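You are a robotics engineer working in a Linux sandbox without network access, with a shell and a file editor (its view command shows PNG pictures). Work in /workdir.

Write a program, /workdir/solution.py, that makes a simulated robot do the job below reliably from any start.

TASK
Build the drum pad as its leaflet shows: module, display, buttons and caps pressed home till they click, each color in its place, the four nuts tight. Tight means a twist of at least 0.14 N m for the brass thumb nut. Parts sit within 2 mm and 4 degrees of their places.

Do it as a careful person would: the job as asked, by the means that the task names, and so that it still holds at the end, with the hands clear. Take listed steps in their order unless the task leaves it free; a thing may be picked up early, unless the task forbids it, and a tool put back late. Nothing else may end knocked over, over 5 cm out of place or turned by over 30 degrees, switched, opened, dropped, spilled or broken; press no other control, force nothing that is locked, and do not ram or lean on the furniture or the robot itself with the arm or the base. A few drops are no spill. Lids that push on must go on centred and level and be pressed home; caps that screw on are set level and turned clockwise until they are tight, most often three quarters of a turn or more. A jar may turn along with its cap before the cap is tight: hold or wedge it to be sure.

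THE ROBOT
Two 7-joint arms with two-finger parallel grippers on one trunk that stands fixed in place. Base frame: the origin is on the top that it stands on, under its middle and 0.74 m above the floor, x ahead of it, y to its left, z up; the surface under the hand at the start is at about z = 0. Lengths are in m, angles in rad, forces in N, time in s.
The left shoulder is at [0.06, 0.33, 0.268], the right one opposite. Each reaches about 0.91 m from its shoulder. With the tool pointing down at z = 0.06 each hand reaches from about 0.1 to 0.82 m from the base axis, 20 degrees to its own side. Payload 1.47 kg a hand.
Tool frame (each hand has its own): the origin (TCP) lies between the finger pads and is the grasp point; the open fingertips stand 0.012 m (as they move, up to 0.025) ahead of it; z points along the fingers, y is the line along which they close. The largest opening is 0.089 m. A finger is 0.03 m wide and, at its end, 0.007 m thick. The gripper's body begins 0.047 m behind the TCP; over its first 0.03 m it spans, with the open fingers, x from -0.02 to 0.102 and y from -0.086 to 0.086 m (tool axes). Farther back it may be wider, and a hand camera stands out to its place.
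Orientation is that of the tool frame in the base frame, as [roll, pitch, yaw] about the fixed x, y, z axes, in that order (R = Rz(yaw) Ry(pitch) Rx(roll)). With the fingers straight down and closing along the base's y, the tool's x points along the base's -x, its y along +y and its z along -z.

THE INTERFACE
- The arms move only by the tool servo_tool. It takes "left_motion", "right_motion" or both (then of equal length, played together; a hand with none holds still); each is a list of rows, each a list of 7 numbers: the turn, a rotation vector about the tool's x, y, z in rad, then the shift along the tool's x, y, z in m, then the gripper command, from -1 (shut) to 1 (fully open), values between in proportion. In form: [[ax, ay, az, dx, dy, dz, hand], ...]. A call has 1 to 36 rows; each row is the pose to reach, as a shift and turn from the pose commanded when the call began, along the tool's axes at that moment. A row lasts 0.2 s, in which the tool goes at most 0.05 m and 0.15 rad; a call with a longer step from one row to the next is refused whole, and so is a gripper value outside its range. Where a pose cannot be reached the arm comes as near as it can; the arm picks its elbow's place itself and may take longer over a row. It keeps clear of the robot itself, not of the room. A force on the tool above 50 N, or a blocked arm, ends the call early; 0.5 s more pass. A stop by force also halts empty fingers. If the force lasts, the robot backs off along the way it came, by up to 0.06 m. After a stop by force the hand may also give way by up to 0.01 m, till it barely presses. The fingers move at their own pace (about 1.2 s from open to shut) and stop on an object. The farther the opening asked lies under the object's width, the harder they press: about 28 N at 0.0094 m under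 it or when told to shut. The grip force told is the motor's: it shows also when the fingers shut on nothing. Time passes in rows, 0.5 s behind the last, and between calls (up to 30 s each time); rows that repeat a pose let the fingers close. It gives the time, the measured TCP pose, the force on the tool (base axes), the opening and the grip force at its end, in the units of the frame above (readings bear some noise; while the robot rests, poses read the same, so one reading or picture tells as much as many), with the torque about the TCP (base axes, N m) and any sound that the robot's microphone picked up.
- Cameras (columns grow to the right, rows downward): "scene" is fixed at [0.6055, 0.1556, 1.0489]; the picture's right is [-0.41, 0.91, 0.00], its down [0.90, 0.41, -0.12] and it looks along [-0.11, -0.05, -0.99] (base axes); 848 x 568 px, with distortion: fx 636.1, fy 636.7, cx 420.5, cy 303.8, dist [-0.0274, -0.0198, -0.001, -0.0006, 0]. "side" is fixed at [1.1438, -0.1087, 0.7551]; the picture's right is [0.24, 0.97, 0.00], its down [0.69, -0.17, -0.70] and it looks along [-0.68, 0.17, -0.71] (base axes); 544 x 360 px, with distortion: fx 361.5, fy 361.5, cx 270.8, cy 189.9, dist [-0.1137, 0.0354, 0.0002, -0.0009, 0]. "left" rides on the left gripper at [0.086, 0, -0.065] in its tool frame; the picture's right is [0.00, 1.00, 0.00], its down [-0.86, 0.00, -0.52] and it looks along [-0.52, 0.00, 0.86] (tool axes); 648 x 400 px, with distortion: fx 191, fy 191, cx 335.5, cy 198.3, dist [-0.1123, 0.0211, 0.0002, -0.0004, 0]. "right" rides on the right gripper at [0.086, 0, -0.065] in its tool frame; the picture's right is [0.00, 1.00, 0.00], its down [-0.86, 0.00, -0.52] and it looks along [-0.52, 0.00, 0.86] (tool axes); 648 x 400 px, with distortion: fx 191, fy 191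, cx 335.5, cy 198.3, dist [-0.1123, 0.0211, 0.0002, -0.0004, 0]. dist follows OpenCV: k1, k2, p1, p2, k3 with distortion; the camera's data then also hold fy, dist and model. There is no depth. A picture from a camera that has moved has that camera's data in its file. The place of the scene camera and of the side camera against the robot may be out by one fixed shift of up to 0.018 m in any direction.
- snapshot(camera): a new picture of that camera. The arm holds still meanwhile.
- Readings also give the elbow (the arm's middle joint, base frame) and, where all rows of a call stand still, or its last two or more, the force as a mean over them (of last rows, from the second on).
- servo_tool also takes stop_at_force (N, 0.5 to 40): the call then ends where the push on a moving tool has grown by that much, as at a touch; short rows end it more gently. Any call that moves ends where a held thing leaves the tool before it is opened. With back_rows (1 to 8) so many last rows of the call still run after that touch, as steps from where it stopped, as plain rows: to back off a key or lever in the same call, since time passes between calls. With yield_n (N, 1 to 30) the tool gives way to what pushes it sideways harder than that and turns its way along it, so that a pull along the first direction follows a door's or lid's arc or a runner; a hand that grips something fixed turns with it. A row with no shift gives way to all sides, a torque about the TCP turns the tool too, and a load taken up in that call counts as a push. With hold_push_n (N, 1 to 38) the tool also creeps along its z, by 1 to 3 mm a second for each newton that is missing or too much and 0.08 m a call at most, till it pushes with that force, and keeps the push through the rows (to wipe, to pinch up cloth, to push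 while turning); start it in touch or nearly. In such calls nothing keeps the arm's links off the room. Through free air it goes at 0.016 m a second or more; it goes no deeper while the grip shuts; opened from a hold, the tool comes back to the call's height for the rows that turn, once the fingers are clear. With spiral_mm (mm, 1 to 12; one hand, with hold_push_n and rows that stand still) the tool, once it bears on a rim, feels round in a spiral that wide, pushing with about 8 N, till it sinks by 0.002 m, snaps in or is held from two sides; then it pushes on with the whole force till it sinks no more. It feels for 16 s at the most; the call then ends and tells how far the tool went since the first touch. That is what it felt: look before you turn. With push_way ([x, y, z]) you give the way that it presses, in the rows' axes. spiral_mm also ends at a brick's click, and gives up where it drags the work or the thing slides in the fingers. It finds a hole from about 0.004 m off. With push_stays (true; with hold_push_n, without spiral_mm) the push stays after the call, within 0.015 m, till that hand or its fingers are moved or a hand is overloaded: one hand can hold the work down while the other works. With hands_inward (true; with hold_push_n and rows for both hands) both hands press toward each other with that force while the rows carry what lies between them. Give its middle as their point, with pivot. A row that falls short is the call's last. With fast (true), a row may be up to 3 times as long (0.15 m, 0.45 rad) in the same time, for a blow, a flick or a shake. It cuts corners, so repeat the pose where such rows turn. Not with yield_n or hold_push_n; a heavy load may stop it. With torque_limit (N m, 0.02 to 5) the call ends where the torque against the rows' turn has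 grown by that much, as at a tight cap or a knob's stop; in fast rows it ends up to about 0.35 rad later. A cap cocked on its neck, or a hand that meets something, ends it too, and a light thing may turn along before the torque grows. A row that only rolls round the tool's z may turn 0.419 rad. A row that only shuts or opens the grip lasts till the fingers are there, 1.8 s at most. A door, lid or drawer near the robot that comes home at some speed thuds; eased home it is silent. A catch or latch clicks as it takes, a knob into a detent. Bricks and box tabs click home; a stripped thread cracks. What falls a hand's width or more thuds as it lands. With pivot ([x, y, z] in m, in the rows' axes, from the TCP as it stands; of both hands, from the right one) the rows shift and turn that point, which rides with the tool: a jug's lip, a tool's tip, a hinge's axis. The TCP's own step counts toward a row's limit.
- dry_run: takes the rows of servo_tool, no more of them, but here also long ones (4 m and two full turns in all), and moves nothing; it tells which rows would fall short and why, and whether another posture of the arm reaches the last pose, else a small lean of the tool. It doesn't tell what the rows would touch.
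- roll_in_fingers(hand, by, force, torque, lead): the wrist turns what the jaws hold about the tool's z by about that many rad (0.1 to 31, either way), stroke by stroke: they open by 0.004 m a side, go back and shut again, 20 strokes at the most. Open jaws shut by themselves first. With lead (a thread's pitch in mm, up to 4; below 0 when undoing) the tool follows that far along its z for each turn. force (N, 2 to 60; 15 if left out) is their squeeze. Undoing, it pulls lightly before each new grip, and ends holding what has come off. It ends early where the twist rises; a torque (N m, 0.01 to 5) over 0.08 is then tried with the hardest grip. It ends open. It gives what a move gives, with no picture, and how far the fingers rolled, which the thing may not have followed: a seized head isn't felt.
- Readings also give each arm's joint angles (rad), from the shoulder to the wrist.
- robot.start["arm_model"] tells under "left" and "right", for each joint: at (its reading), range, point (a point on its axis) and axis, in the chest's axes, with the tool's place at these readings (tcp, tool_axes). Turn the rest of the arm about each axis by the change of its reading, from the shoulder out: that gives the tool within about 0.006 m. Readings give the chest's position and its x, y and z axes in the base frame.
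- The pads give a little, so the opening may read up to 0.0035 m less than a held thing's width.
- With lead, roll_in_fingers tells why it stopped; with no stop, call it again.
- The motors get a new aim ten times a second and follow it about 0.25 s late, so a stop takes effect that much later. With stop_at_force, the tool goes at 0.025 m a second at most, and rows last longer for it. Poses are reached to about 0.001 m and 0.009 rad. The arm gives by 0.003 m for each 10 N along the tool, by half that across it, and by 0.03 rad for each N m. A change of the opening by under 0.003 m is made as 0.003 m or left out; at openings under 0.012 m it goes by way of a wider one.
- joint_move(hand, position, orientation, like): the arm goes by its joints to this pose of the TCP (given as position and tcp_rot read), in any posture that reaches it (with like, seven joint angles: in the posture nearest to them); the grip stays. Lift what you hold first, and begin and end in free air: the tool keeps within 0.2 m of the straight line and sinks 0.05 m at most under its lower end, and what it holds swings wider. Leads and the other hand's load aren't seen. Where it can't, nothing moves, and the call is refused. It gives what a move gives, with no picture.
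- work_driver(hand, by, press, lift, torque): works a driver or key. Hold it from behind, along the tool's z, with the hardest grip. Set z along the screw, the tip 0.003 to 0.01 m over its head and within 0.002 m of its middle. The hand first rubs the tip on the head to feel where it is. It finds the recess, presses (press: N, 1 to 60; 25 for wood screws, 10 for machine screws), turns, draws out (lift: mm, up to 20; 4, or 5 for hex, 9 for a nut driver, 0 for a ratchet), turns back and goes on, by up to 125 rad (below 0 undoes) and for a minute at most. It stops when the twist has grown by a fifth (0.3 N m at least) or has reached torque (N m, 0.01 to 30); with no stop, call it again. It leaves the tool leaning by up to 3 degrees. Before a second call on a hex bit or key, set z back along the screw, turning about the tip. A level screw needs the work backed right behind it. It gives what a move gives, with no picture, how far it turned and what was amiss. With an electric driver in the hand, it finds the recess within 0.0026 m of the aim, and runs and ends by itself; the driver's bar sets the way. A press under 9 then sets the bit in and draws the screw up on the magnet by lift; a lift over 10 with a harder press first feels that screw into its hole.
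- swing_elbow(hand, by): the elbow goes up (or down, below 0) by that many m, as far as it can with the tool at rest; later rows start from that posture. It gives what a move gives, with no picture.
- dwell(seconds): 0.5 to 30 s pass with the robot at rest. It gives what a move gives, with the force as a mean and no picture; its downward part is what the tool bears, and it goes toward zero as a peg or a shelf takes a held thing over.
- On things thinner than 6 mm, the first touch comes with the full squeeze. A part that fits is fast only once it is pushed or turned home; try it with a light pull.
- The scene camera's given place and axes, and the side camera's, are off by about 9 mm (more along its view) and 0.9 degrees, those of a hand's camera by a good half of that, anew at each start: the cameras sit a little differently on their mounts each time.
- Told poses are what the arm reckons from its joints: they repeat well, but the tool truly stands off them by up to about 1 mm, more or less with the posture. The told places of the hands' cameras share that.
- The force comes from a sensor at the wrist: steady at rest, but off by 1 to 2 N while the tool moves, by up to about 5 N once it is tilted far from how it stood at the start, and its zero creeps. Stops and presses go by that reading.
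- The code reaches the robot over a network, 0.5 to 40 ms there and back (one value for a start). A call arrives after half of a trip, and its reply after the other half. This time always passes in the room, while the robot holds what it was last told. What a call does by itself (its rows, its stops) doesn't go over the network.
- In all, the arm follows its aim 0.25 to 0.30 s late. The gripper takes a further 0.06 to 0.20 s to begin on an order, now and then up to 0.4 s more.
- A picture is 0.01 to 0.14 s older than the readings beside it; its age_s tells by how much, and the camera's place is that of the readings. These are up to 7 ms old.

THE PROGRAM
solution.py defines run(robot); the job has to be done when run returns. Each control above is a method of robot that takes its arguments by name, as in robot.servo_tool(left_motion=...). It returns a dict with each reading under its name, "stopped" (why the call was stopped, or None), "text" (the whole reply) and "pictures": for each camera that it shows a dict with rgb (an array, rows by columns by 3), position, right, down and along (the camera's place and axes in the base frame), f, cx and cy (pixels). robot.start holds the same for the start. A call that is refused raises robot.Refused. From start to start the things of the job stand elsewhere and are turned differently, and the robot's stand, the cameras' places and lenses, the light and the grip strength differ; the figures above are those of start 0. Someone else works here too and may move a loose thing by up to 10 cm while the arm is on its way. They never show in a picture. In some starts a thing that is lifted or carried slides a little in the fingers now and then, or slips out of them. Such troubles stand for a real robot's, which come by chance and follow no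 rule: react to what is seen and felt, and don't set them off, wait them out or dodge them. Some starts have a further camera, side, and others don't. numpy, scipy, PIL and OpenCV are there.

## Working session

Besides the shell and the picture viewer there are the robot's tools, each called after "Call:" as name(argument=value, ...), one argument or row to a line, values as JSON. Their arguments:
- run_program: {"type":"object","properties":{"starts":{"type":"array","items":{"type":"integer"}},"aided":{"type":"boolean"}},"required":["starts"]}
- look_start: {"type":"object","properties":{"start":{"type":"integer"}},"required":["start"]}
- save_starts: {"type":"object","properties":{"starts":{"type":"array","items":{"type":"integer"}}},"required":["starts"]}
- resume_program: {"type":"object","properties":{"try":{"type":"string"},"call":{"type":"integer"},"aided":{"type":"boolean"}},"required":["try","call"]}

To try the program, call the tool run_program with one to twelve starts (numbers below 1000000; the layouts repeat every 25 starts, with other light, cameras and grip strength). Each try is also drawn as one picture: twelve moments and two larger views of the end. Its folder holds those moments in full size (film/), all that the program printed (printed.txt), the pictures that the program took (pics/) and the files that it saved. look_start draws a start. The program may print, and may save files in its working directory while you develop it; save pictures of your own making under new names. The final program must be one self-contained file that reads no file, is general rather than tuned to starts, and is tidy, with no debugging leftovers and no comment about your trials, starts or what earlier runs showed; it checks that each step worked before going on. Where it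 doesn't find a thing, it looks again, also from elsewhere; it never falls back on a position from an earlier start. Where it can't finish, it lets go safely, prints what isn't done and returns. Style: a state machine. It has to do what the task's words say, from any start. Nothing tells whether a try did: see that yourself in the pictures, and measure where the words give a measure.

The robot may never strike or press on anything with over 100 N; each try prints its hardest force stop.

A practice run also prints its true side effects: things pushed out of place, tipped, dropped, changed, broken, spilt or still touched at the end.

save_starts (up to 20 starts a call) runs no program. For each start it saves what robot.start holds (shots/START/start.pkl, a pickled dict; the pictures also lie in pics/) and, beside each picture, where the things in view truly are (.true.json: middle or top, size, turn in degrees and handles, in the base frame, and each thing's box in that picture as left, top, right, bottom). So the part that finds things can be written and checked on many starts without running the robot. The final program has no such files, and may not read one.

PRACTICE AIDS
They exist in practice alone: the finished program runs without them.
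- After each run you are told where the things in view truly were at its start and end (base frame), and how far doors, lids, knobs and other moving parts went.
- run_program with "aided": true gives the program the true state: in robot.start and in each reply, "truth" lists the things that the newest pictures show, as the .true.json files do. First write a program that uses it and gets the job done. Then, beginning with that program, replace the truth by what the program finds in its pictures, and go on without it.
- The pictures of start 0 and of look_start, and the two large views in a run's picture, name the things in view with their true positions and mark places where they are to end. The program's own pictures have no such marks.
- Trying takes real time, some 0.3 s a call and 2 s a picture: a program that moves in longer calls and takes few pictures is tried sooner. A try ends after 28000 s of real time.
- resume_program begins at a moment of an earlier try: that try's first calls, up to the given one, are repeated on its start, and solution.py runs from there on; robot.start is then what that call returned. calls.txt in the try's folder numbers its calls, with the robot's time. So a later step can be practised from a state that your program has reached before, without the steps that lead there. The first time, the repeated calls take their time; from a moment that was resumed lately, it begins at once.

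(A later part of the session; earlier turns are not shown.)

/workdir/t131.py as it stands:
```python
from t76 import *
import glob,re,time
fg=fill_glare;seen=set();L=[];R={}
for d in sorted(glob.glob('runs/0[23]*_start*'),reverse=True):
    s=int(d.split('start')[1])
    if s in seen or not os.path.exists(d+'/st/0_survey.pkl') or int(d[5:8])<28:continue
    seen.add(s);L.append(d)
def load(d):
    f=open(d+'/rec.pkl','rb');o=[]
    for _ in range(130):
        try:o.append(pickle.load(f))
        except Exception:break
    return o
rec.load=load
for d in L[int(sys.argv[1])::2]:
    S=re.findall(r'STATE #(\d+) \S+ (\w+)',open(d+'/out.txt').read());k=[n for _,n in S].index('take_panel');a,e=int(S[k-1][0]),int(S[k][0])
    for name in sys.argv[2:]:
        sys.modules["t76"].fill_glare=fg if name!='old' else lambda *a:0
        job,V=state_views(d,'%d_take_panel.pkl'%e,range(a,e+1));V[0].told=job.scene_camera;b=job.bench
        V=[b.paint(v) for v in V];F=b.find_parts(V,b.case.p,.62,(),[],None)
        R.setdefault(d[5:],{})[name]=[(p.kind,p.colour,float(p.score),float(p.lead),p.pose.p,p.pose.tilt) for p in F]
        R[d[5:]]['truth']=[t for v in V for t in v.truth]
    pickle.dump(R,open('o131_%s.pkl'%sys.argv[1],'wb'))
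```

```bash
cd /workdir && cat src/g_plan.py; cat dev.py
```

```text
# ------------------------------------------------------------------------------------------------
# Planning
# ------------------------------------------------------------------------------------------------

HOVER = 0.05
CEILING = 0.075
GAP = 4 * MM
LOOKING = 0.056
GRAZING = 30
LEANS = np.array([-15, 70]) * DEG
BOWL = np.vstack([ring(0, 0, -60 * np.cos(a), 60 * np.sin(a), 8)[:, :3] for a in (0.3, 0.8, 1.4)])


def hand_room(relief, tools, opening):
    """For each pose, by how many mm the hand keeps clear of what's beside it; 0 if it doesn't."""
    room, skin = np.zeros(len(tools)), hand_skin(round(opening, 3))
    for first in range(0, len(tools), 200):
        left = np.arange(first, min(first + 200, len(tools)))
        points = tools[left](skin)
        for margin in (2, 3, 5, 8, 12):
            clear = (points[..., 2] - relief.widened(margin)(points) > 1.2 * MM).all(1)
            left, points = left[clear], points[clear]
            room[left] = margin
    return room


def cramped(room):
    """The cost of having so little room."""
    return np.where(room > 0, 12 / np.maximum(room, 1) ** 2, np.inf)


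class Planner:
    """Finds paths, viewpoints and grasps that are in reach and clear of what's on the bench."""

    def __init__(self, bench, arms):
        self.bench, self.arms = bench, arms
        for arm in arms:
            arm.leaflet_top = bench.leaflet(line(LEAFLET[2], LEAFLET[3], 40)[:, :3])

    def strain(self, arm, tools, relief):
        """A cost for each pose: low in a comfortable posture, endless if the arm can't be there."""
        if not len(tools):
            return np.zeros(0)
        joints, easy = arm.postures(tools)
        _, points, axes = arm.forward(joints)
        other, = (a for a in self.arms if a is not arm)
        gap = arm.gap(joints)
        wrist = np.stack([points[:, 5] + 0.025 * axes[:, 5], points[:, 5] - 0.025 * axes[:, 5],
                          points[:, 6], points[:, 6] - 0.09 * tools.R[:, :, 2],
                          0.7 * points[:, 5] + 0.3 * points[:, 3]], 1)
        hand = tools(np.vstack([box_points(*box, 0.05) for box in hand_boxes(0.06)[4:]]))
        clear = np.min([apart(hand, column).min(1) for column in (arm.shoulder, other.shoulder)]
                       + [apart(wrist, column).min(1) - size for column, size in (
                           (other.shoulder, 0.075), (other.home.p, 0.08), (np.zeros(3), 0.005))], 0)
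        wrist = wrist[:, :, None] + BOWL
        easy &= (wrist[..., 2] > relief.widened(12)(wrist)).all((1, 2))
        easy &= (gap > -6 * MM) & (clear > 0.105)
        cost = (GRAZING * ramp(gap, 0.025, 0) ** 2 + 45 * ramp(gap, 0, -6 * MM)
                + 4 * ramp(clear, 0.16, 0.1)
                + ramp(joints[:, 3], 0.9, 0.4) + ramp(joints[:, 3], 2.7, 3.1)
                + ramp(joints[:, 5], 0.7, 0.3) + ramp(np.abs(joints[:, [4, 6]]).max(1), 2.5, 3)
                + 0.08 * np.abs(joints - arm.joints)[:, [0, 4, 6]].sum(1)
                + 0.4 * np.abs(joints[:, 4]))
        return np.where(easy, cost, np.inf)

    def access(self, arm, tools, relief, cost):
        """The cost with the strain added of coming down to each pose from above."""
        cost, possible = np.array(cost, float), np.isfinite(cost)
        cost[possible] += np.maximum(*(self.strain(arm, tools[possible].raised(by), relief)
                                       for by in (0, HOVER)))
        return cost

    def route(self, arm, goal, load):
        """A path round the shoulder from above the arm's aim to above goal, over everything."""
        relief = self.bench.obstacles()
        openings = np.linspace(arm.opening, arm.grip, 3)
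        skin = np.vstack([load] + [hand_skin(round(opening, 3)) for opening in openings])
        routes = []
        for ease in (0, 0.4, 1):
            tools = arm.arc(goal, ease)
            points = tools(skin)
            lowest = np.maximum(relief.widened(12)(points) + 0.015, CEILING)
            rises = (lowest - points[..., 2]).max(1)
            rises[[0, -1]] = np.maximum(rises[[0, -1]], 0)
            tools = tools.raised(upper_hull(tools.p[:, 2] + rises) - tools.p[:, 2])
            routes.append(((self.strain(arm, tools, relief)[1:-1] > GRAZING).sum(), tools))
            if not routes[-1][0]:
                break
        return list(min(routes, key=lambda route: route[0])[1])

    def viewpoint(self, arm, point, height, yaw=None, side=None, unlike=()):
        """A tool pose with the camera at height and point in the free part of its picture.

        It is turned toward yaw, looks from the direction side, or differs from the views unlike.
        """
        slants = np.array([(0, 0.25), (15, 0.1), (0, 0.7), (30, -0.1), (35, -0.5), (45, -0.8)])
        yaws, kinds = combinations(arm.azimuth(point) + np.arange(-170, 171, 20) * DEG, range(6))
        lean, ahead = slants[kinds].T
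        rays = UP + ahead[:, None] * level(yaws)
        axes = pointing(yaws, lean * DEG)
        tools = Poses(point + rays * (height - point[2]) - axes @ MOUNT.p, axes)
        relief = self.bench.obstacles()
        cost = 2 * cramped(np.minimum(*(hand_room(relief, tools.raised(-0.015), opening)
                                        for opening in (LOOKING, FULL_OPENING))))
        if yaw is not None:
            cost += 0.5 * kinds + 4 * np.abs(wrap(yaws - yaw))
        if side is not None:
            cost += 6 * np.linalg.norm(unit(rays) - unit(UP + side), axis=1)
        for other in unlike:
            cost += 3 * ramp(np.linalg.norm(unit(rays) - unit(other - point), axis=1), 0.75, 0)
        cost += self.strain(arm, tools, relief)
        return tools[cost.argmin()] if np.isfinite(cost.min()) else None

    def carry(self, thing, seat, grasps, costs, opening, keyed=True, but=None):
        """The best plan to take what is at pose thing by one of the grasps and bring it to seat."""
        picks, puts = (Poses.of(*(pose * grasp for grasp in grasps)) for pose in (thing, seat))
        relief, plans = self.bench.obstacles(but), []
        rooms = [cramped(hand_room(relief, tools, opening)) if but else np.zeros(len(grasps))
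                 for tools in (picks, puts)]
        for arm in self.arms:
            take, put = (self.access(arm, tools, relief, room + costs)
                         for tools, room in zip((picks, puts), rooms))
            before, after = arm.polar(picks)[2], arm.polar(puts)[2]
            cost = take[:, None] + put + 0.1 * np.abs(before[:, None] - after) + 0.3 * np.abs(after)
            if keyed:
                cost[~np.eye(len(grasps), dtype=bool)] = np.inf
            first, second = np.unravel_index(cost.argmin(), cost.shape)
            plans.append(Plan(arm, picks[first], puts[second], opening, cost.min(), True))
        return cheapest(plans)

    def for_panel(self, name, goal):
        """The board is held by its chip, the plate by the web between two of its holes."""
        if name == "board":
            opening, quarters = 0.02 + 2 * GAP, np.arange(4)
            chip = (0, 0.016, 0.003 + tip_lead(0.02))
            grasps = [Pose(chip, pointing(k * np.pi / 2)) for k in quarters]
            costs = 0.3 * (quarters % 2)
        else:
            opening, grasps, costs = 0.024 + 2 * GAP, [], [0, 1, 1, 1]
            for side, lean in ((-1, -16), (1, -16), (-1, 18), (1, 18)):
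                axes = pointing(side * np.pi / 2, lean * DEG)
                corner = np.array([0, -8 - 4.5 * side / np.tan(2 * lean * DEG), -4.5]) * MM
                tip = (-np.sign(lean) * PAD, 0, tip_lead(0.024))
                grasps.append(Pose(corner - axes @ tip, axes))
        return self.carry(self.bench.panels[name], goal, grasps, np.array(costs), opening)

    @staticmethod
    def fitting_grasps(kind):
        fit, shape = FITS[kind], SHAPES[kind]
        yaws = (0, np.pi) if kind == "module" else np.arange(0, 360, 15) * DEG
        place = UP * (fit.tips - shape.height / 2 + tip_lead(fit.neck))
        return [Pose(place, pointing(yaw)) for yaw in yaws]

    def for_part(self, part, step, moves):
        """A plan to fit the part, or else to set it down so that it is nearer to that."""
        seat, grasps = self.bench.case * step.place, self.fitting_grasps(part.kind)
        relief, puts = self.bench.obstacles(part), Poses.of(*(seat * grasp for grasp in grasps))
        opening = FITS[part.kind].neck + 2 * GAP
        room = cramped(hand_room(relief, puts, opening))
        at_seat = [self.access(arm, puts, relief, room).min() for arm in self.arms]
        plan = None
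        if part.pose.tilt < 7 * DEG:
            plan = self.carry(Pose.flat(part.pose.p, part.pose.yaw), seat, grasps,
                              np.zeros(len(grasps)), opening, bool(part.shape.box), part)
        if plan:
            plan.cost -= min(at_seat)
            if plan.cost < 5 * (1 + moves):
                return plan
        fitters = [arm for arm, cost in zip(self.arms, at_seat) if cost < min(at_seat) + 4]
        return cheapest([plan, self.staging(part, relief, fitters)])

    @staticmethod
    def moving_grasps(part):
        """Tool poses that hold the part well enough to move it, with their widths and costs."""
        fit, pose = FITS[part.kind], part.pose
        if part.kind == "module":
            ways, widths = np.vstack([pose.R.T[:2], -pose.R.T[:2]]), np.tile([0.046, fit.width], 2)
        else:
            first = unit(np.cross(UP, pose.axis) + 1e-6 * pose.R[:, 1])
            ways = np.array([turn(pose.axis * a * DEG) @ first for a in range(0, 360, 15)]
                            + [pose.axis, -pose.axis])
            widths = np.array([fit.width] * 24 + [part.shape.height] * 2)
        way, lean, along, depth = combinations(
            np.flatnonzero(np.abs(ways[:, 2]) < 0.53), np.array([-15, -8, 0, 12, 25, 40, 55]) * DEG,
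            np.array([6, 0, -6, -9, -12]) * MM, np.array([3, 4.5, 6, 8, 11]) * MM)
        down = unit(ways[:, 2:] * ways - UP)
        axes = np.stack([np.cross(ways, down), ways, down], 2)[way]
        axes = axes @ Rotation.from_rotvec(np.outer(lean, [0, 1, 0])).as_matrix()
        leads = np.array([tip_lead(width) for width in widths])[way]
        contact = np.c_[along, 0 * along, leads - depth]
        waist = pose(UP * (fit.waist - part.shape.height / 2 + fit.band / 3 * pose.axis[2]))
        held = np.where(way[:, None] < 24, waist, pose.p)
        cost = (2.5 * ramp(depth, 8 * MM, 2 * MM) ** 2 + 1.2 * (along / (12 * MM)) ** 2
                + 2 * np.abs(ways[way, 2]) + 0.5 * np.abs(lean) + 10 * (widths[way] - fit.width))
        return Poses(held - np.einsum("nij,nj->ni", axes, contact), axes), widths[way], cost

    def staging(self, part, relief, fitters):
        """A plan to stand the part upright on the mat, or else to lay it where that can be done."""
        tools, widths, cost = self.moving_grasps(part)
        for width in np.unique(widths):
            these = widths == width
            cost[these] += cramped(hand_room(relief, tools[these], width + 2 * GAP))
        costs = np.array([self.access(arm, tools, relief, cost) for arm in self.arms])
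        axis = part.pose.axis @ tools.R
        endwise = np.abs(axis[:, 1]) > 0.9
        skin, hand = part.skin, hand_skin(round(FITS[part.kind].width, 3))
        lying = (84 if part.kind == "button" else 90) * DEG
        options = []
        for tilt, detour in ((0, 0), (lying, 20), (-lying, 20), (np.pi, 60)):
            if abs(tilt) > part.pose.tilt + 45 * DEG:
                continue
            wanted = np.where(endwise, 0, wrap(np.arctan2(axis[:, 0], -axis[:, 2]) - tilt))
            lean = np.clip(wanted, *LEANS)
            rest = np.abs(wanted - lean) / DEG / (24 if part.shape.holes else 12)
            up = np.c_[np.sin(lean), 0 * lean, -np.cos(lean)]
            turned_up = np.einsum("nij,nj->ni", tools.R, up)
            foot = (skin @ turned_up.T).min(0) - (tools.p * turned_up).sum(1)
            drop = np.maximum(foot - (hand @ up.T).min(0) + 1.5 * MM, 0)
            extra = detour + 25 * endwise + 3 * rest ** 2 + drop / MM + 0.5 * np.abs(lean)
            extra[(rest >= 1) | (drop >= 3 * MM)] = np.inf
            options += [(cost[k] + extra[k], arm, k, tilt, lean[k], drop[k] - foot[k])
                        for arm, cost in zip(self.arms, costs)
                        for k in np.flatnonzero(np.isfinite(cost + extra))]
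        best, tried = None, set()
        for cost, arm, k, tilt, lean, height in sorted(options, key=lambda option: option[0]):
            if best and cost + 6 > best.cost:
                break
            if (arm, tilt, round(lean / 0.15)) not in tried:
                tried.add((arm, tilt, round(lean / 0.15)))
                plan = Plan(arm, tools[k], None, widths[k] + 2 * GAP, cost + 4, False)
                held = part.at(tools[k].inverse() * part.pose)
                self.find_spot(plan, held, lean, height, relief, fitters)
                best = cheapest([best, plan])
        return best

    def clearing(self, part):
        """The neighbour that is most easily taken out of the part's way, and the plan for that."""
        plans = {self.staging(other, self.bench.obstacles(other), []): other
                 for other in self.bench.loose
                 if other is not part and apart(other.pose.p, part.pose.p) < 0.055}
        plan = cheapest(plans)
        return plan and plans[plan], plan

    def set_aside(self, arm, held, opening):
        """A plan to put down the part that the arm holds at the pose held."""
        lean = np.clip(np.arctan2(held.pose.axis[0], -held.pose.axis[2]), *LEANS)
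        skin = np.vstack([held.skin, hand_skin(round(opening, 3))])
        height = -(skin @ pointing(0, lean)[2]).min()
        plan = Plan(arm, arm.aim, None, opening, 0, False)
        self.find_spot(plan, held, lean, height + 1.5 * MM, self.bench.obstacles(), [arm])
        return cheapest([plan])

    def find_spot(self, plan, held, lean, height, relief, fitters):
        """Completes a plan with a free place on the mat, where the tool stands so high over it."""
        u, v = combinations(np.arange(-0.39, 0.391, 0.03), np.arange(-0.15, 0.081, 0.025))
        spots = self.bench.mat(np.c_[u, v, 0 * u])
        patch = np.vstack([ring(0, 0, 0, r, 1 + r // 2)[:, :3] for r in (0, 12, 24, 34)])
        spots = spots[(relief.widened(8)(spots[:, None] + patch) < MAT + MM).all(1)]
        spot, yaw = combinations(range(len(spots)), np.arange(0, 360, 45) * DEG)
        room = hand_room(relief, Poses(spots[spot], pointing(yaw)).raised(0.035), 0.04)
        hemmed_in = (np.bincount(spot, room < 5, len(spots)) > 0) & bool(held.shape.box)
        spot, twist = combinations(range(len(spots)), np.arange(-165, 166, 15) * DEG)
        spots = spots[spot]
        axes = pointing(plan.arm.azimuth(spots) + twist, lean)
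        tools = Poses((spots - axes @ held.pose.p) * [1, 1, 0], axes).raised(MAT + height)
        top = axes @ held.pose.axis
        handy = [(np.abs(apart(spots, arm.shoulder) - 0.44) < 0.17)
                 & ((top[:, 2] > 0.7) | (np.abs(wrap(heading(top) - arm.azimuth(spots))) < 2.2))
                 for arm in fitters or self.arms]
        cost = (cramped(hand_room(relief, tools, plan.opening)) * 2 + 8 * ~np.any(handy, 0)
                + 4 * hemmed_in[spot] + 3 * apart(spots, plan.pick.p)
                + ramp(self.bench.mat.local(spots)[:, 1], -0.05, -0.15))
        cost = self.access(plan.arm, tools, relief, cost)
        plan.cost += cost.min(initial=np.inf)
        if np.isfinite(plan.cost):
            plan.put = tools[cost.argmin()]


class Plan:
    """An arm takes a thing at the tool pose pick, and at put fits it (final) or sets it down."""

    def __init__(self, arm, pick, put, opening, cost, final):
        self.arm, self.pick, self.put, self.opening = arm, pick, put, opening
        self.cost, self.final = cost, final


def cheapest(plans):
    return min((plan for plan in plans if plan and np.isfinite(plan.cost)),
               key=lambda plan: plan.cost, default=None)




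# ---- development only: recorder ----
import pickle, time, traceback, os
OUT = open('out.txt', 'w')
np.set_printoptions(suppress=True, linewidth=200)
def log(*a):
    print(*[np.round(x, 4) if isinstance(x, (np.ndarray, float)) else x for x in a], file=OUT, flush=True)
def print(*a, file=None, **k): OUT.write(" ".join(map(str, a)) + "\n"); OUT.flush()
def things(o):
    T=o.get('truth',[]);return T['things'] if isinstance(T,dict) else T
class Recorder:
    def __init__(s, robot):
        s._r = robot; s.start = robot.start; s.Refused = robot.Refused; s.f = open('rec.pkl', 'wb'); s.last = robot.start; s.n = 0; s.clock = 0; s.truth=[]
        pickle.dump(('start', {}, s.slim(robot.start)), s.f); s.t0 = time.time()
    def slim(s, o):
        o = dict(o)
        if o.get('pictures'): o['pictures'] = {c: {k: (cv2.imencode('.png', np.asarray(v,np.uint8))[1] if k == 'rgb' else v) for k, v in p.items()} for c, p in o['pictures'].items()}
        return o
    def __getattr__(s, name):
        def call(**kw):
            s.n += 1
            try:
                o = getattr(s._r, name)(**kw)
            except s._r.Refused as e:
                pickle.dump((name, kw, ('refused', str(e))), s.f); s.f.flush(); log('  REFUSED', name, str(e)); raise
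            pickle.dump((name, kw, s.slim(o)), s.f); s.f.flush(); s.last = o; s.clock = o.get('clock', s.clock)
            if name == 'snapshot': s.truth = things(o)
            ex = {k[:22]+(k[-9:] if 'leant' in k else ''): str(v)[:100].replace('the force on the tool changed by as much as','F').replace(' (right hand)','').replace(' (left hand)','') for k, v in o.items() if v is not None and not k.startswith('stopped in') and not (name=='swing_elbow' and 'out of reach' in k) and k not in ('text', 'taken', 'pictures', 'truth', 'clock', 'chest position', 'chest axes') and not k.startswith(('left_', 'right_', 'left joints', 'right joints', 'hardest', 'stops so'))}
            side = kw.get('hand') or ('left' if 'left_motion' in kw else 'right')
            opts = {k: v for k, v in kw.items() if not k.endswith('motion') and k not in ('fast','position','orientation','like','hand')}
            if name != 'snapshot': log('     #%d %.1f %s %s n%d' % (s.n, s.clock, side[0], name[:5], len(kw.get(side + '_motion', []))), (np.array(o[side + '_position']) * 1000).round(1), 'w%.1f' % (o[side + '_gripper_width'] * 1000), 'F', o[side + '_ft_force'], 'Tz', o[side + '_ft_torque'][2], 'q3', o[side + '_joint angles'][2], opts or '', ex or '')
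            else: log('     #%d look' % s.n, kw['camera'])
            return o
        return call
def desc(p):
    if not p:return 'NONE'
    a=pointing_angles(p.pick.R);b=pointing_angles(p.put.R)
    return '%s %s c%.1f pick(l%d r%d) put(l%d R%.2f)'%(p.arm.side[0],'FIT' if p.final else 'stage',p.cost,a[1]/DEG,a[2]/DEG,b[1]/DEG,apart(p.put.p,p.arm.shoulder))
def versus(robot, pose, word):
    T=[t for t in robot.truth if word in t['name']]
    if not T: return ''
    t=min(T,key=lambda t:np.linalg.norm(pose.p-t['centre']));e=(pose.p-t['centre'])/MM
    return '' if np.linalg.norm(e)>25 else 'ERR %s tilt %.1f/%s yaw %.2f'%(e.round(2),pose.tilt/DEG,t['tilt'],wrap(pose.yaw-t['yaw']*DEG)/DEG)
class Saver(pickle.Pickler):
    def persistent_id(s, o):
        if isinstance(o, Recorder): return 'robot'
        if isinstance(o, Relief): return 'relief'
class Loader(pickle.Unpickler):
    def persistent_load(s, k): return s.robot if k == 'robot' else None
    def find_class(s, m, n): return globals()[n] if n in globals() and not m.startswith(('numpy','builtins','copy')) else super().find_class(m, n)
def load_job(path, robot):
    L = Loader(open(path, 'rb')); L.robot = robot; job, name = L.load()
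    job.todo=STEPS[len(STEPS)-len(job.todo):]
    job.handed_over=getattr(job,'handed_over',False)
    if job.bench:
        job.bench.update()
        for p in job.bench.loose+job.bench.fitted+[job.part]:
            if p:p.overturned=getattr(p,'overturned',False);p.tint=getattr(p,'tint',p.colour);p.shape=OVERTURNED[p.kind][0] if p.overturned else SHAPES[p.kind]
    return job, name
STATES = [n for n in ('survey choose search inspect take_panel put_back fit_panel check_panel take_part set_down fit_part fasten press screw check_nut recover finish').split() if hasattr(Job, n)]
def instrument():
    import sys, types
    if __name__ not in sys.modules or getattr(sys.modules[__name__], 'Job', None) is not Job:
        m = types.ModuleType(__name__); m.__dict__.update(globals()); sys.modules[__name__] = m
    os.makedirs('st', exist_ok=True)
    def wrapped(name, f):
        def state(job):
            r = job.robot
            if name not in ('choose','fasten'):
                log('STATE #%d %.1f %s %s wall %d' % (r.n, r.clock, name, job.step, time.time() - r.t0))
                with open('st/%d_%s.pkl' % (r.n, name), 'wb') as o: Saver(o).dump((job, name))
            if globals().get('STOP') and STOP(job, name): return None
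            try: nxt = f(job)
            except Setback as e: log('SETBACK', job.step, e); raise
            if name == 'survey': log('  parts', len(job.bench.loose), 'bias', [(a.bias/MM).round(1) for a in job.arms])
            if name == 'inspect' and job.part: log('  part sc %.2f lead %.2f tilt %d' % (job.part.score, job.part.lead, job.part.pose.tilt / DEG), desc(job.plan), versus(r, job.part.pose, job.part.kind))
            return nxt
        return state
    for n in STATES: setattr(Job, n, wrapped(n, getattr(Job, n)))
    f0 = Job.lower_in
    def lower_in(job, *a):
        k = job.step.kind
        log('  held', (job.held.p / MM).round(2), (turn_vector((job.seat*job.held.inverse()).R@job.plan.put.R.T) / DEG).round(2), versus(job.robot, job.arm.pose * job.held, k))
        for n in job.bench.mounted: log('  ', n, versus(job.robot, job.bench.panels[n], n))
        try: return f0(job, *a)
        finally: log('  height %.1f' % (job.height() / MM), 'clicked', job.arm.clicked, 'xy', (job.arm.pose.R.T@((job.arm.pose * job.held).p - job.seat.p) / MM).round(2)[:2])
    Job.lower_in = lower_in
    f2 = globals()['in_fingers']
    def in_fingers(part, view):
        o = f2(part, view); log('  in_fingers', (part.pose.step_to(o) * [1000,1000,1000,57.3,57.3,57.3]).round(1)[[0,5]]); return o
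    globals()['in_fingers'] = in_fingers
    f3 = Arm.press
    def press(arm, forces, floor):
        n = arm.robot.n; f3(arm, forces, floor); log('  pressed calls', arm.robot.n - n, 'over floor %.1f' % ((arm.pose.p[2] - floor) / MM), arm.clicked)
    Arm.press = press
    f1 = globals()['fit_edges']
    def fit_edges(*a, **k):
        o = f1(*a, **k); log('  fit_edges n%d share %.2f' % (len(a[0]), o[1]), (a[1].step_to(o[0]) * [1000,1000,1000,57.3,57.3,57.3]).round(2)); return o
    globals()['fit_edges'] = fit_edges
def run(robot):
    robot = Recorder(robot); instrument()
    try:
        if globals().get('RESUME'):
            job, name = load_job(RESUME, robot); robot.n = int(os.path.basename(RESUME).split('_')[0])
            s0 = Job.survey
            def first(job): Job.survey = s0; return getattr(job, name)
            Job.survey = first; job.run()
        else:
            job = Job(robot)
            if globals().get('PREP'): PREP(job)
            job.run()
    except Exception: log(traceback.format_exc()); raise
    log('END', robot.clock, 'real', int(time.time() - robot.t0), 'rss', __import__('resource').getrusage(0).ru_maxrss // 1024, len(job.todo))
```

```bash
cd /workdir && pkill -f t131.py; sleep 1; sed -i 's/job.handed_over=getattr(job,.handed_over.,False)/job.handed_over=getattr(job,"handed_over",False);job.misses=getattr(job,"misses",0)/' dev.py && sed -i 's/,(),\[\],None)/,(),[],None,0)/' t131.py && ./build.sh && awk 'length>100' src/*.py; python3 unused.py; python3 -c "import solution" && cp solution.py final_v3.py && cp -r src src_c15b
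cat src/a_geometry.py | head -40; free -m; df -h /workdir | tail -1
```

```text
never read ['_']
"""Builds the drum pad kit in the order of its leaflet.

The hand cameras are calibrated on the kit itself. Every part is found by fitting its shape to
the pictures, stood upright if it lies, taken from above and fitted to its seat under force
control. A state machine (class Job) drives the work and checks each step before the next.
"""
import contextlib
import copy
import functools
import itertools

import cv2
import numpy as np
from scipy import ndimage
from scipy.spatial.transform import Rotation

# ------------------------------------------------------------------------------------------------
# Geometry
# ------------------------------------------------------------------------------------------------

MM = 0.001
DEG = np.pi / 180
UP = np.array([0.0, 0.0, 1.0])
FLIP = np.diag([1.0, -1.0, -1.0])


def turn(vector):
    return cv2.Rodrigues(np.asarray(vector, float))[0]


def turn_vector(matrix):
    return Rotation.from_matrix(matrix).as_rotvec()


def unit(vector):
    return vector / (np.linalg.norm(vector, axis=-1, keepdims=True) + 1e-12)


def wrap(angle):
    return (angle + np.pi) % (2 * np.pi) - np.pi
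               total        used        free      shared  buff/cache   available
Mem:            3984         423        3160          13         685        3561
Swap:              0           0           0
/dev/vda        252G   17G   65G  21% /
```

Call:
run_program(
  starts=[119,120,121,122,123,124,125,126,128,137],
)

```text
start 119: the program ran to its end; ended at 1297 s after 869 calls; force stops 0; side effects: none; picture: runs/040_start119/film.png
truly, at the start (base frame, m): encoder board middle [0.448, 0.275, 0.045], turned 90.0 degrees; face plate middle [0.465, -0.31, 0.025], turned 90.0 degrees; controller module middle [0.635, -0.015, 0.016], turned -98.0 degrees; round display middle [0.6, 0.103, 0.019], turned -54.0 degrees; brass thumb nut middle [0.607, 0.17, 0.016], turned -132.0 degrees; brass thumb nut middle [0.594, -0.004, 0.016], turned 59.0 degrees; brass thumb nut middle [0.497, 0.14, 0.016], turned 87.0 degrees; brass thumb nut middle [0.645, 0.062, 0.016], turned 90.0 degrees; arcade button middle [0.58, 0.245, 0.028], turned 90.0 degrees; arcade button middle [0.645, 0.305, 0.028], turned 90.0 degrees; arcade button middle [0.58, 0.365, 0.028], turned 90.0 degrees; arcade button middle [0.699, 0.173, 0.013], turned -1.0 degrees; arcade button middle [0.645, 0.365, 0.028], turned 90.0 degrees; arcade button middle [0.565, 0.3, 0.022], turned 62.0 degrees; arcade button middle [0.551, 0.178, 0.023], turned -43.0 degrees; arcade button middle [0.644, 0.232, 0.023], turned 145.0 degrees
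truly, at the end (base frame, m): encoder board middle [0.485, -0.008, 0.045], turned 89.0 degrees; face plate middle [0.485, -0.008, 0.051], turned 89.0 degrees; controller module middle [0.465, -0.062, 0.033], turned 89.0 degrees; round display middle [0.433, -0.007, 0.041], turned 90.0 degrees; brass thumb nut middle [0.411, -0.107, 0.059], turned 157.0 degrees; brass thumb nut middle [0.555, -0.11, 0.06], turned 27.0 degrees; brass thumb nut middle [0.415, 0.093, 0.059], turned 20.0 degrees; brass thumb nut middle [0.559, 0.09, 0.059], turned 62.0 degrees; arcade button middle [0.491, -0.08, 0.045], turned 44.0 degrees; arcade button middle [0.492, -0.032, 0.045], turned 44.0 degrees; arcade button middle [0.493, 0.016, 0.045], turned 59.0 degrees; arcade button middle [0.494, 0.064, 0.045], turned -43.0 degrees; arcade button middle [0.534, -0.033, 0.045], turned 59.0 degrees; arcade button middle [0.533, -0.081, 0.045], turned 14.0 degrees; arcade button middle [0.535, 0.015, 0.045], turned -22.0 degrees; arcade button middle [0.536, 0.063, 0.045], turned 10.0 degrees
All done.

start 120: the program ran to its end; ended at 1404 s after 986 calls; force stops 0; side effects: none; picture: runs/040_start120/film.png
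truly, at the start (base frame, m): encoder board middle [0.448, 0.325, 0.045], turned 90.0 degrees; face plate middle [0.465, -0.26, 0.025], turned 90.0 degrees; controller module middle [0.663, -0.113, 0.016], turned -180.0 degrees; round display middle [0.618, 0.159, 0.019], turned -7.0 degrees; brass thumb nut middle [0.595, -0.139, 0.016], turned -35.0 degrees; brass thumb nut middle [0.598, 0.005, 0.016], turned 71.0 degrees; brass thumb nut middle [0.526, -0.103, 0.016], turned 55.0 degrees; brass thumb nut middle [0.595, 0.101, 0.016], turned -58.0 degrees; arcade button middle [0.597, 0.306, 0.022], turned -159.0 degrees; arcade button middle [0.645, 0.355, 0.028], turned 90.0 degrees; arcade button middle [0.567, 0.375, 0.022], turned -120.0 degrees; arcade button middle [0.66, -0.002, 0.023], turned -95.0 degrees; arcade button middle [0.645, 0.415, 0.028], turned 90.0 degrees; arcade button middle [0.687, 0.278, 0.018], turned -2.0 degrees; arcade button middle [0.535, 0.198, 0.022], turned -123.0 degrees; arcade button middle [0.476, 0.203, 0.023], turned 26.0 degrees
truly, at the end (base frame, m): encoder board middle [0.486, 0.038, 0.045], turned 90.0 degrees; face plate middle [0.485, 0.037, 0.051], turned 90.0 degrees; controller module middle [0.466, -0.016, 0.033], turned 90.0 degrees; round display middle [0.434, 0.039, 0.041], turned 90.0 degrees; brass thumb nut middle [0.558, 0.137, 0.059], turned -30.0 degrees; brass thumb nut middle [0.413, -0.062, 0.059], turned -4.0 degrees; brass thumb nut middle [0.557, -0.063, 0.059], turned 91.0 degrees; brass thumb nut middle [0.414, 0.138, 0.059], turned -108.0 degrees; arcade button middle [0.493, -0.035, 0.045], turned 16.0 degrees; arcade button middle [0.493, 0.013, 0.045], turned 60.0 degrees; arcade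 button middle [0.493, 0.061, 0.045], turned -123.0 degrees; arcade button middle [0.494, 0.109, 0.045], turned -99.0 degrees; arcade button middle [0.535, -0.035, 0.045], turned 45.0 degrees; arcade button middle [0.535, 0.013, 0.045], turned 31.0 degrees; arcade button middle [0.535, 0.061, 0.045], turned 18.0 degrees; arcade button middle [0.536, 0.109, 0.045], turned 41.0 degrees
All done.

start 121: the program ran to its end; ended at 1758 s after 1130 calls; force stops 0; side effects: none; picture: runs/040_start121/film.png
truly, at the start (base frame, m): encoder board middle [0.398, 0.225, 0.045], turned 90.0 degrees; face plate middle [0.415, -0.36, 0.025], turned 90.0 degrees; controller module middle [0.606, -0.077, 0.016], turned -180.0 degrees; round display middle [0.548, -0.06, 0.019], turned -169.0 degrees; brass thumb nut middle [0.61, -0.335, 0.016], turned -40.0 degrees; brass thumb nut middle [0.618, -0.037, 0.016], turned -178.0 degrees; brass thumb nut middle [0.638, -0.001, 0.009], turned 82.0 degrees; brass thumb nut middle [0.594, -0.188, 0.016], turned 80.0 degrees; arcade button middle [0.517, 0.162, 0.022], turned 157.0 degrees; arcade button middle [0.615, 0.214, 0.022], turned -40.0 degrees; arcade button middle [0.528, 0.325, 0.023], turned 53.0 degrees; arcade button middle [0.47, 0.103, 0.023], turned 177.0 degrees; arcade button middle [0.595, 0.315, 0.028], turned 90.0 degrees; arcade button middle [0.55, 0.26, 0.023], turned -81.0 degrees; arcade button middle [0.525, 0.078, 0.023], turned -76.0 degrees; arcade button middle [0.607, 0.153, 0.023], turned -120.0 degrees
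truly, at the end (base frame, m): encoder board middle [0.436, -0.061, 0.045], turned 91.0 degrees; face plate middle [0.436, -0.06, 0.051], turned 91.0 degrees; controller module middle [0.418, -0.115, 0.033], turned 91.0 degrees; round display middle [0.384, -0.062, 0.041], turned 91.0 degrees; brass thumb nut middle [0.509, -0.16, 0.059], turned -68.0 degrees; brass thumb nut middle [0.365, -0.161, 0.059], turned 133.0 degrees; brass thumb nut middle [0.507, 0.04, 0.059], turned -92.0 degrees; brass thumb nut middle [0.363, 0.038, 0.06], turned 98.0 degrees; arcade button middle [0.445, -0.132, 0.045], turned 34.0 degrees; arcade button middle [0.445, -0.084, 0.045], turned 42.0 degrees; arcade button middle [0.444, -0.036, 0.045], turned 17.0 degrees; arcade button middle [0.485, 0.012, 0.045], turned 57.0 degrees; arcade button middle [0.487, -0.132, 0.045], turned 45.0 degrees; arcade button middle [0.487, -0.084, 0.045], turned 7.0 degrees; arcade button middle [0.486, -0.036, 0.045], turned -10.0 degrees; arcade button middle [0.443, 0.012, 0.045], turned 23.0 degrees
Setback with the red button at (-72, -8): it doesn't sit in the fingers as it should.
Setback with the white button at (-72, -50): it left the fingers.
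Setback with the white button at (-24, -50): it left the fingers.
All done.

start 122: the program ran to its end; ended at 1376 s after 916 calls; force stops 0; side effects: none; picture: runs/040_start122/film.png
truly, at the start (base frame, m): encoder board middle [0.448, 0.175, 0.045], turned 90.0 degrees; face plate middle [0.465, -0.41, 0.025], turned 90.0 degrees; controller module middle [0.611, -0.273, 0.016], turned 103.0 degrees; round display middle [0.674, 0.013, 0.019], turned -153.0 degrees; brass thumb nut middle [0.646, -0.409, 0.016], turned 78.0 degrees; brass thumb nut middle [0.686, -0.233, 0.009], turned 99.0 degrees; brass thumb nut middle [0.525, -0.252, 0.016], turned -111.0 degrees; brass thumb nut middle [0.654, -0.301, 0.016], turned 72.0 degrees; arcade button middle [0.592, 0.069, 0.023], turned -179.0 degrees; arcade button middle [0.645, 0.205, 0.028], turned 90.0 degrees; arcade button middle [0.565, 0.268, 0.023], turned -78.0 degrees; arcade button middle [0.48, 0.041, 0.023], turned 64.0 degrees; arcade button middle [0.671, 0.247, 0.023], turned -91.0 degrees; arcade button middle [0.58, 0.205, 0.028], turned 90.0 degrees; arcade button middle [0.535, 0.032, 0.023], turned 72.0 degrees; arcade button middle [0.645, 0.145, 0.028], turned 90.0 degrees
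truly, at the end (base frame, m): encoder board middle [0.487, -0.111, 0.045], turned 90.0 degrees; face plate middle [0.486, -0.111, 0.051], turned 90.0 degrees; controller module middle [0.468, -0.165, 0.033], turned 90.0 degrees; round display middle [0.435, -0.111, 0.041], turned 90.0 degrees; brass thumb nut middle [0.558, -0.011, 0.059], turned 76.0 degrees; brass thumb nut middle [0.415, -0.211, 0.059], turned -37.0 degrees; brass thumb nut middle [0.414, -0.011, 0.059], turned -175.0 degrees; brass thumb nut middle [0.559, -0.211, 0.059], turned 28.0 degrees; arcade button middle [0.495, -0.183, 0.045], turned 13.0 degrees; arcade button middle [0.495, -0.135, 0.045], turned -1.0 degrees; arcade button middle [0.494, -0.087, 0.045], turned -2.0 degrees; arcade button middle [0.536, -0.039, 0.045], turned 58.0 degrees; arcade button middle [0.537, -0.135, 0.045], turned -127.0 degrees; arcade button middle [0.537, -0.183, 0.045], turned 60.0 degrees; arcade button middle [0.536, -0.087, 0.045], turned 29.0 degrees; arcade button middle [0.494, -0.039, 0.045], turned 60.0 degrees
Setback with the brass nut at (-100, 72): it left the fingers.
Setback with the yellow button at (-24, -8): it left the fingers.
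Setback with the yellow cap at (-38, 52): the fingers didn't close on it as they should.
All done.

start 123: the program ran to its end; ended at 1458 s after 943 calls; force stops 0; side effects: none; picture: runs/040_start123/film.png
truly, at the start (base frame, m): encoder board middle [0.448, 0.175, 0.045], turned 90.0 degrees; face plate middle [0.465, -0.41, 0.025], turned 90.0 degrees; controller module middle [0.669, -0.273, 0.016], turned -75.0 degrees; round display middle [0.665, 0.032, 0.019], turned -111.0 degrees; brass thumb nut middle [0.562, -0.27, 0.016], turned -128.0 degrees; brass thumb nut middle [0.589, -0.401, 0.016], turned -17.0 degrees; brass thumb nut middle [0.541, 0.14, 0.016], turned 173.0 degrees; brass thumb nut middle [0.646, 0.158, 0.016], turned -3.0 degrees; arcade button middle [0.562, 0.204, 0.022], turned -166.0 degrees; arcade button middle [0.597, 0.008, 0.022], turned -128.0 degrees; arcade button middle [0.56, 0.258, 0.022], turned 66.0 degrees; arcade button middle [0.546, 0.033, 0.023], turned 162.0 degrees; arcade button middle [0.664, 0.273, 0.022], turned 3.0 degrees; arcade button middle [0.614, 0.102, 0.023], turned 168.0 degrees; arcade button middle [0.548, 0.095, 0.023], turned 129.0 degrees; arcade button middle [0.672, 0.091, 0.021], turned -70.0 degrees
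truly, at the end (base frame, m): encoder board middle [0.485, -0.109, 0.045], turned 90.0 degrees; face plate middle [0.485, -0.109, 0.051], turned 90.0 degrees; controller module middle [0.466, -0.163, 0.033], turned 90.0 degrees; round display middle [0.433, -0.109, 0.041], turned 91.0 degrees; brass thumb nut middle [0.413, -0.009, 0.059], turned -177.0 degrees; brass thumb nut middle [0.413, -0.209, 0.059], turned -13.0 degrees; brass thumb nut middle [0.557, -0.209, 0.059], turned -135.0 degrees; brass thumb nut middle [0.557, -0.009, 0.059], turned -41.0 degrees; arcade button middle [0.493, -0.181, 0.045], turned 35.0 degrees; arcade button middle [0.493, -0.133, 0.045], turned -153.0 degrees; arcade button middle [0.493, -0.085, 0.045], turned -99.0 degrees; arcade button middle [0.493, -0.037, 0.045], turned -118.0 degrees; arcade button middle [0.535, -0.133, 0.045], turned -86.0 degrees; arcade button middle [0.535, -0.181, 0.045], turned 46.0 degrees; arcade button middle [0.535, -0.085, 0.045], turned 11.0 degrees; arcade button middle [0.535, -0.037, 0.045], turned 58.0 degrees
Setback with the brass nut at (-100, -72): the fingers didn't close on it as they should.
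All done.

start 124: the program ran to its end; ended at 1456 s after 937 calls; force stops 0; side effects: none; picture: runs/040_start124/film.png
truly, at the start (base frame, m): encoder board middle [0.448, 0.275, 0.045], turned 90.0 degrees; face plate middle [0.465, -0.31, 0.025], turned 90.0 degrees; controller module middle [0.603, -0.157, 0.016], turned 179.0 degrees; round display middle [0.671, 0.101, 0.019], turned -12.0 degrees; brass thumb nut middle [0.591, -0.217, 0.016], turned -97.0 degrees; brass thumb nut middle [0.641, -0.108, 0.016], turned 90.0 degrees; brass thumb nut middle [0.625, -0.071, 0.016], turned -106.0 degrees; brass thumb nut middle [0.69, -0.082, 0.009], turned 83.0 degrees; arcade button middle [0.605, 0.042, 0.022], turned -57.0 degrees; arcade button middle [0.652, 0.176, 0.022], turned -141.0 degrees; arcade button middle [0.58, 0.365, 0.028], turned 90.0 degrees; arcade button middle [0.573, 0.238, 0.023], turned -19.0 degrees; arcade button middle [0.645, 0.365, 0.028], turned 90.0 degrees; arcade button middle [0.693, 0.314, 0.016], turned -37.0 degrees; arcade button middle [0.507, 0.132, 0.023], turned -83.0 degrees; arcade button middle [0.63, 0.289, 0.023], turned -143.0 degrees
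truly, at the end (base frame, m): encoder board middle [0.484, -0.013, 0.045], turned 90.0 degrees; face plate middle [0.484, -0.013, 0.051], turned 90.0 degrees; controller module middle [0.465, -0.067, 0.033], turned 89.0 degrees; round display middle [0.432, -0.013, 0.041], turned 90.0 degrees; brass thumb nut middle [0.556, 0.087, 0.059], turned -106.0 degrees; brass thumb nut middle [0.412, 0.087, 0.059], turned 102.0 degrees; brass thumb nut middle [0.556, -0.113, 0.059], turned -130.0 degrees; brass thumb nut middle [0.412, -0.113, 0.059], turned -143.0 degrees; arcade button middle [0.491, -0.085, 0.045], turned 19.0 degrees; arcade button middle [0.492, -0.037, 0.045], turned 62.0 degrees; arcade button middle [0.492, 0.011, 0.045], turned 155.0 degrees; arcade button middle [0.534, 0.059, 0.045], turned 111.0 degrees; arcade button middle [0.533, -0.085, 0.045], turned 45.0 degrees; arcade button middle [0.534, -0.037, 0.045], turned 55.0 degrees; arcade button middle [0.534, 0.011, 0.045], turned -66.0 degrees; arcade button middle [0.492, 0.059, 0.045], turned 36.0 degrees
Setback with the green button at (24, -8): it left the fingers.
All done.

start 125: the program ran to its end; ended at 1603 s after 1039 calls; force stops 0; side effects: none; picture: runs/040_start125/film.png
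truly, at the start (base frame, m): encoder board middle [0.193, 0.158, 0.045], turned 135.0 degrees; face plate middle [0.619, -0.244, 0.025], turned 135.0 degrees; controller module middle [0.569, 0.014, 0.016], turned -129.0 degrees; round display middle [0.578, -0.081, 0.019], turned -94.0 degrees; brass thumb nut middle [0.575, 0.089, 0.016], turned 166.0 degrees; brass thumb nut middle [0.673, -0.136, 0.016], turned 174.0 degrees; brass thumb nut middle [0.722, -0.038, 0.009], turned 141.0 degrees; brass thumb nut middle [0.351, 0.115, 0.016], turned 29.0 degrees; arcade button middle [0.294, 0.271, 0.023], turned 53.0 degrees; arcade button middle [0.34, 0.346, 0.018], turned 27.0 degrees; arcade button middle [0.223, 0.315, 0.028], turned 135.0 degrees; arcade button middle [0.376, 0.277, 0.023], turned 177.0 degrees; arcade button middle [0.269, 0.361, 0.028], turned 135.0 degrees; arcade button middle [0.415, 0.185, 0.023], turned -24.0 degrees; arcade button middle [0.336, 0.17, 0.023], turned -62.0 degrees; arcade button middle [0.478, 0.154, 0.023], turned -94.0 degrees
truly, at the end (base frame, m): encoder board middle [0.42, -0.017, 0.045], turned 136.0 degrees; face plate middle [0.419, -0.017, 0.051], turned 136.0 degrees; controller module middle [0.445, -0.069, 0.033], turned 136.0 degrees; round display middle [0.384, -0.055, 0.041], turned 135.0 degrees; brass thumb nut middle [0.398, 0.104, 0.059], turned 155.0 degrees; brass thumb nut middle [0.297, 0.001, 0.059], turned -176.0 degrees; brass thumb nut middle [0.441, -0.139, 0.059], turned -103.0 degrees; brass thumb nut middle [0.541, -0.035, 0.059], turned -103.0 degrees; arcade button middle [0.437, 0.036, 0.045], turned 53.0 degrees; arcade button middle [0.442, -0.027, 0.045], turned 37.0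 degrees; arcade button middle [0.408, 0.006, 0.045], turned 99.0 degrees; arcade button middle [0.373, 0.039, 0.045], turned 51.0 degrees; arcade button middle [0.506, -0.031, 0.045], turned 69.0 degrees; arcade button middle [0.471, 0.003, 0.045], turned -106.0 degrees; arcade button middle [0.477, -0.061, 0.045], turned -150.0 degrees; arcade button middle [0.403, 0.069, 0.045], turned 36.0 degrees
All done.

start 126: the program ran to its end; ended at 1270 s after 857 calls; force stops 0; side effects: none; picture: runs/040_start126/film.png
truly, at the start (base frame, m): encoder board middle [0.448, 0.275, 0.045], turned 90.0 degrees; face plate middle [0.465, -0.31, 0.025], turned 90.0 degrees; controller module middle [0.592, -0.224, 0.016], turned 166.0 degrees; round display middle [0.653, 0.244, 0.019], turned 85.0 degrees; brass thumb nut middle [0.564, -0.149, 0.016], turned -66.0 degrees; brass thumb nut middle [0.597, -0.03, 0.016], turned -107.0 degrees; brass thumb nut middle [0.616, 0.046, 0.016], turned -165.0 degrees; brass thumb nut middle [0.607, -0.087, 0.016], turned -76.0 degrees; arcade button middle [0.685, 0.043, 0.018], turned 24.0 degrees; arcade button middle [0.645, 0.305, 0.028], turned 90.0 degrees; arcade button middle [0.58, 0.365, 0.028], turned 90.0 degrees; arcade button middle [0.573, 0.23, 0.022], turned -174.0 degrees; arcade button middle [0.635, 0.359, 0.023], turned 132.0 degrees; arcade button middle [0.58, 0.305, 0.028], turned 90.0 degrees; arcade button middle [0.69, -0.014, 0.017], turned 18.0 degrees; arcade button middle [0.502, 0.157, 0.023], turned 88.0 degrees
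truly, at the end (base frame, m): encoder board middle [0.484, -0.008, 0.045], turned 89.0 degrees; face plate middle [0.484, -0.008, 0.051], turned 89.0 degrees; controller module middle [0.464, -0.062, 0.032], turned 89.0 degrees; round display middle [0.432, -0.007, 0.041], turned 89.0 degrees; brass thumb nut middle [0.411, -0.108, 0.059], turned -61.0 degrees; brass thumb nut middle [0.555, -0.109, 0.059], turned -122.0 degrees; brass thumb nut middle [0.558, 0.091, 0.059], turned 168.0 degrees; brass thumb nut middle [0.414, 0.092, 0.059], turned -45.0 degrees; arcade button middle [0.535, 0.015, 0.045], turned 15.0 degrees; arcade button middle [0.492, -0.032, 0.045], turned 45.0 degrees; arcade button middle [0.493, 0.016, 0.045], turned 44.0 degrees; arcade button middle [0.535, 0.063, 0.045], turned 34.0 degrees; arcade button middle [0.534, -0.033, 0.045], turned 56.0 degrees; arcade button middle [0.534, -0.081, 0.045], turned 45.0 degrees; arcade button middle [0.492, -0.08, 0.045], turned -107.0 degrees; arcade button middle [0.493, 0.064, 0.045], turned -12.0 degrees
All done.

start 128: the program ran to its end; ended at 1210 s after 706 calls; force stops 0; side effects: none; picture: runs/040_start128/film.png
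truly, at the start (base frame, m): encoder board middle [0.448, 0.225, 0.045], turned 90.0 degrees; face plate middle [0.465, -0.36, 0.025], turned 90.0 degrees; controller module middle [0.672, -0.261, 0.016], turned -107.0 degrees; round display middle [0.589, -0.249, 0.019], turned -13.0 degrees; brass thumb nut middle [0.594, -0.025, 0.016], turned -1.0 degrees; brass thumb nut middle [0.649, 0.128, 0.016], turned 170.0 degrees; brass thumb nut middle [0.59, -0.327, 0.016], turned -117.0 degrees; brass thumb nut middle [0.671, 0.037, 0.016], turned -74.0 degrees; arcade button middle [0.589, 0.159, 0.022], turned -115.0 degrees; arcade button middle [0.649, 0.27, 0.022], turned 67.0 degrees; arcade button middle [0.58, 0.315, 0.028], turned 90.0 degrees; arcade button middle [0.558, 0.108, 0.023], turned -16.0 degrees; arcade button middle [0.645, 0.315, 0.028], turned 90.0 degrees; arcade button middle [0.58, 0.255, 0.028], turned 90.0 degrees; arcade button middle [0.489, 0.083, 0.023], turned 109.0 degrees; arcade button middle [0.599, 0.043, 0.023], turned 160.0 degrees
truly, at the end (base frame, m): encoder board middle [0.484, -0.058, 0.045], turned 90.0 degrees; face plate middle [0.484, -0.057, 0.051], turned 90.0 degrees; controller module middle [0.465, -0.112, 0.032], turned 89.0 degrees; round display middle [0.432, -0.058, 0.041], turned 91.0 degrees; brass thumb nut middle [0.556, 0.042, 0.059], turned 3.0 degrees; brass thumb nut middle [0.412, 0.042, 0.06], turned 139.0 degrees; brass thumb nut middle [0.556, -0.158, 0.059], turned -116.0 degrees; brass thumb nut middle [0.412, -0.158, 0.059], turned -137.0 degrees; arcade button middle [0.492, -0.129, 0.045], turned 42.0 degrees; arcade button middle [0.65, 0.27, 0.022], turned 67.0 degrees; arcade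 button middle [0.58, 0.315, 0.028], turned 90.0 degrees; arcade button middle [0.559, 0.108, 0.023], turned -16.0 degrees; arcade button middle [0.645, 0.315, 0.028], turned 90.0 degrees; arcade button middle [0.58, 0.255, 0.028], turned 90.0 degrees; arcade button middle [0.489, 0.083, 0.023], turned 109.0 degrees; arcade button middle [0.599, 0.043, 0.023], turned 160.0 degrees
Setback with the yellow button at (-24, -8): it is nowhere to be seen.
Setback with the yellow button at (-24, -8): it is nowhere to be seen.
Setback with the yellow button at (-24, -8): it is nowhere to be seen.
Setback with the yellow button at (-24, -8): it is nowhere to be seen.
Setback with the yellow button at (-24, -8): it is nowhere to be seen.
Setback with the yellow button at (-24, -8): it is nowhere to be seen.
Setback with the yellow button at (-24, -8): it is nowhere to be seen.
Setback with the yellow button at (-24, -8): it is nowhere to be seen.
Setback with the yellow button at (-24, -8): it is nowhere to be seen.
Not done: the yellow button at (-24, -8), the green button at (24, -8), the blue button at (72, -8), the white button at (-72, -50), the white button at (-24, -50), the red button at (24, -50), the blue button at (72, -50), the red cap at (-72, 52), the yellow cap at (-38, 52), the green cap at (38, 52), the blue cap at (72, 52).

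start 137: the program ran to its end; ended at 2277 s after 1373 calls; force stops 0; side effects: none; picture: runs/040_start137/film.png
truly, at the start (base frame, m): encoder board middle [0.193, 0.087, 0.045], turned 135.0 degrees; face plate middle [0.619, -0.314, 0.025], turned 135.0 degrees; controller module middle [0.672, -0.052, 0.012], turned 146.0 degrees; round display middle [0.463, 0.108, 0.019], turned 95.0 degrees; brass thumb nut middle [0.646, -0.157, 0.016], turned 157.0 degrees; brass thumb nut middle [0.615, -0.115, 0.016], turned -134.0 degrees; brass thumb nut middle [0.543, 0.07, 0.01], turned -180.0 degrees; brass thumb nut middle [0.521, -0.034, 0.016], turned 96.0 degrees; arcade button middle [0.497, 0.002, 0.022], turned -16.0 degrees; arcade button middle [0.365, 0.227, 0.023], turned 52.0 degrees; arcade button middle [0.238, 0.288, 0.023], turned 136.0 degrees; arcade button middle [0.291, 0.135, 0.023], turned -56.0 degrees; arcade button middle [0.308, 0.314, 0.017], turned 42.0 degrees; arcade button middle [0.33, 0.052, 0.023], turned 180.0 degrees; arcade button middle [0.438, 0.175, 0.018], turned 60.0 degrees; arcade button middle [0.586, -0.026, 0.023], turned -107.0 degrees
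truly, at the end (base frame, m): encoder board middle [0.421, -0.085, 0.045], turned 134.0 degrees; face plate middle [0.421, -0.085, 0.051], turned 134.0 degrees; controller module middle [0.445, -0.137, 0.034], turned 135.0 degrees; round display middle [0.383, -0.122, 0.041], turned 134.0 degrees; brass thumb nut middle [0.543, -0.107, 0.059], turned 147.0 degrees; brass thumb nut middle [0.403, 0.036, 0.059], turned -161.0 degrees; brass thumb nut middle [0.44, -0.207, 0.059], turned -32.0 degrees; brass thumb nut middle [0.3, -0.064, 0.059], turned -16.0 degrees; arcade button middle [0.44, -0.033, 0.045], turned 83.0 degrees; arcade button middle [0.443, -0.097, 0.045], turned 22.0 degrees; arcade button middle [0.41, -0.062, 0.045], turned 41.0 degrees; arcade button middle [0.407, 0.001, 0.045], turned -149.0 degrees; arcade button middle [0.474, -0.067, 0.045], turned 42.0 degrees; arcade button middle [0.507, -0.102, 0.045], turned 21.0 degrees; arcade button middle [0.477, -0.131, 0.045], turned -18.0 degrees; arcade button middle [0.376, -0.028, 0.045], turned 94.0 degrees
Setback with the brass nut at (-100, 72): it left the fingers.
Setback with the blue button at (72, -50): it left the fingers.
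Setback with the blue button at (72, -50): it left the fingers.
Setback with the blue cap at (72, 52): it left the fingers.
Setback with the blue cap at (72, 52): there is no way to take it.
Setback with the blue cap at (72, 52): there is no way to take it.
Setback with the blue cap at (72, 52): there is no way to take it.
Setback with the blue cap at (72, 52): there is no way to take it.
Setback with the blue cap at (72, 52): there is no way to take it.
Setback with the blue cap at (72, 52): there is no way to take it.
Setback with the blue cap at (72, 52): there is no way to take it.
Setback with the blue cap at (72, 52): there is no way to take it.
Not done: the blue cap at (72, 52).
```

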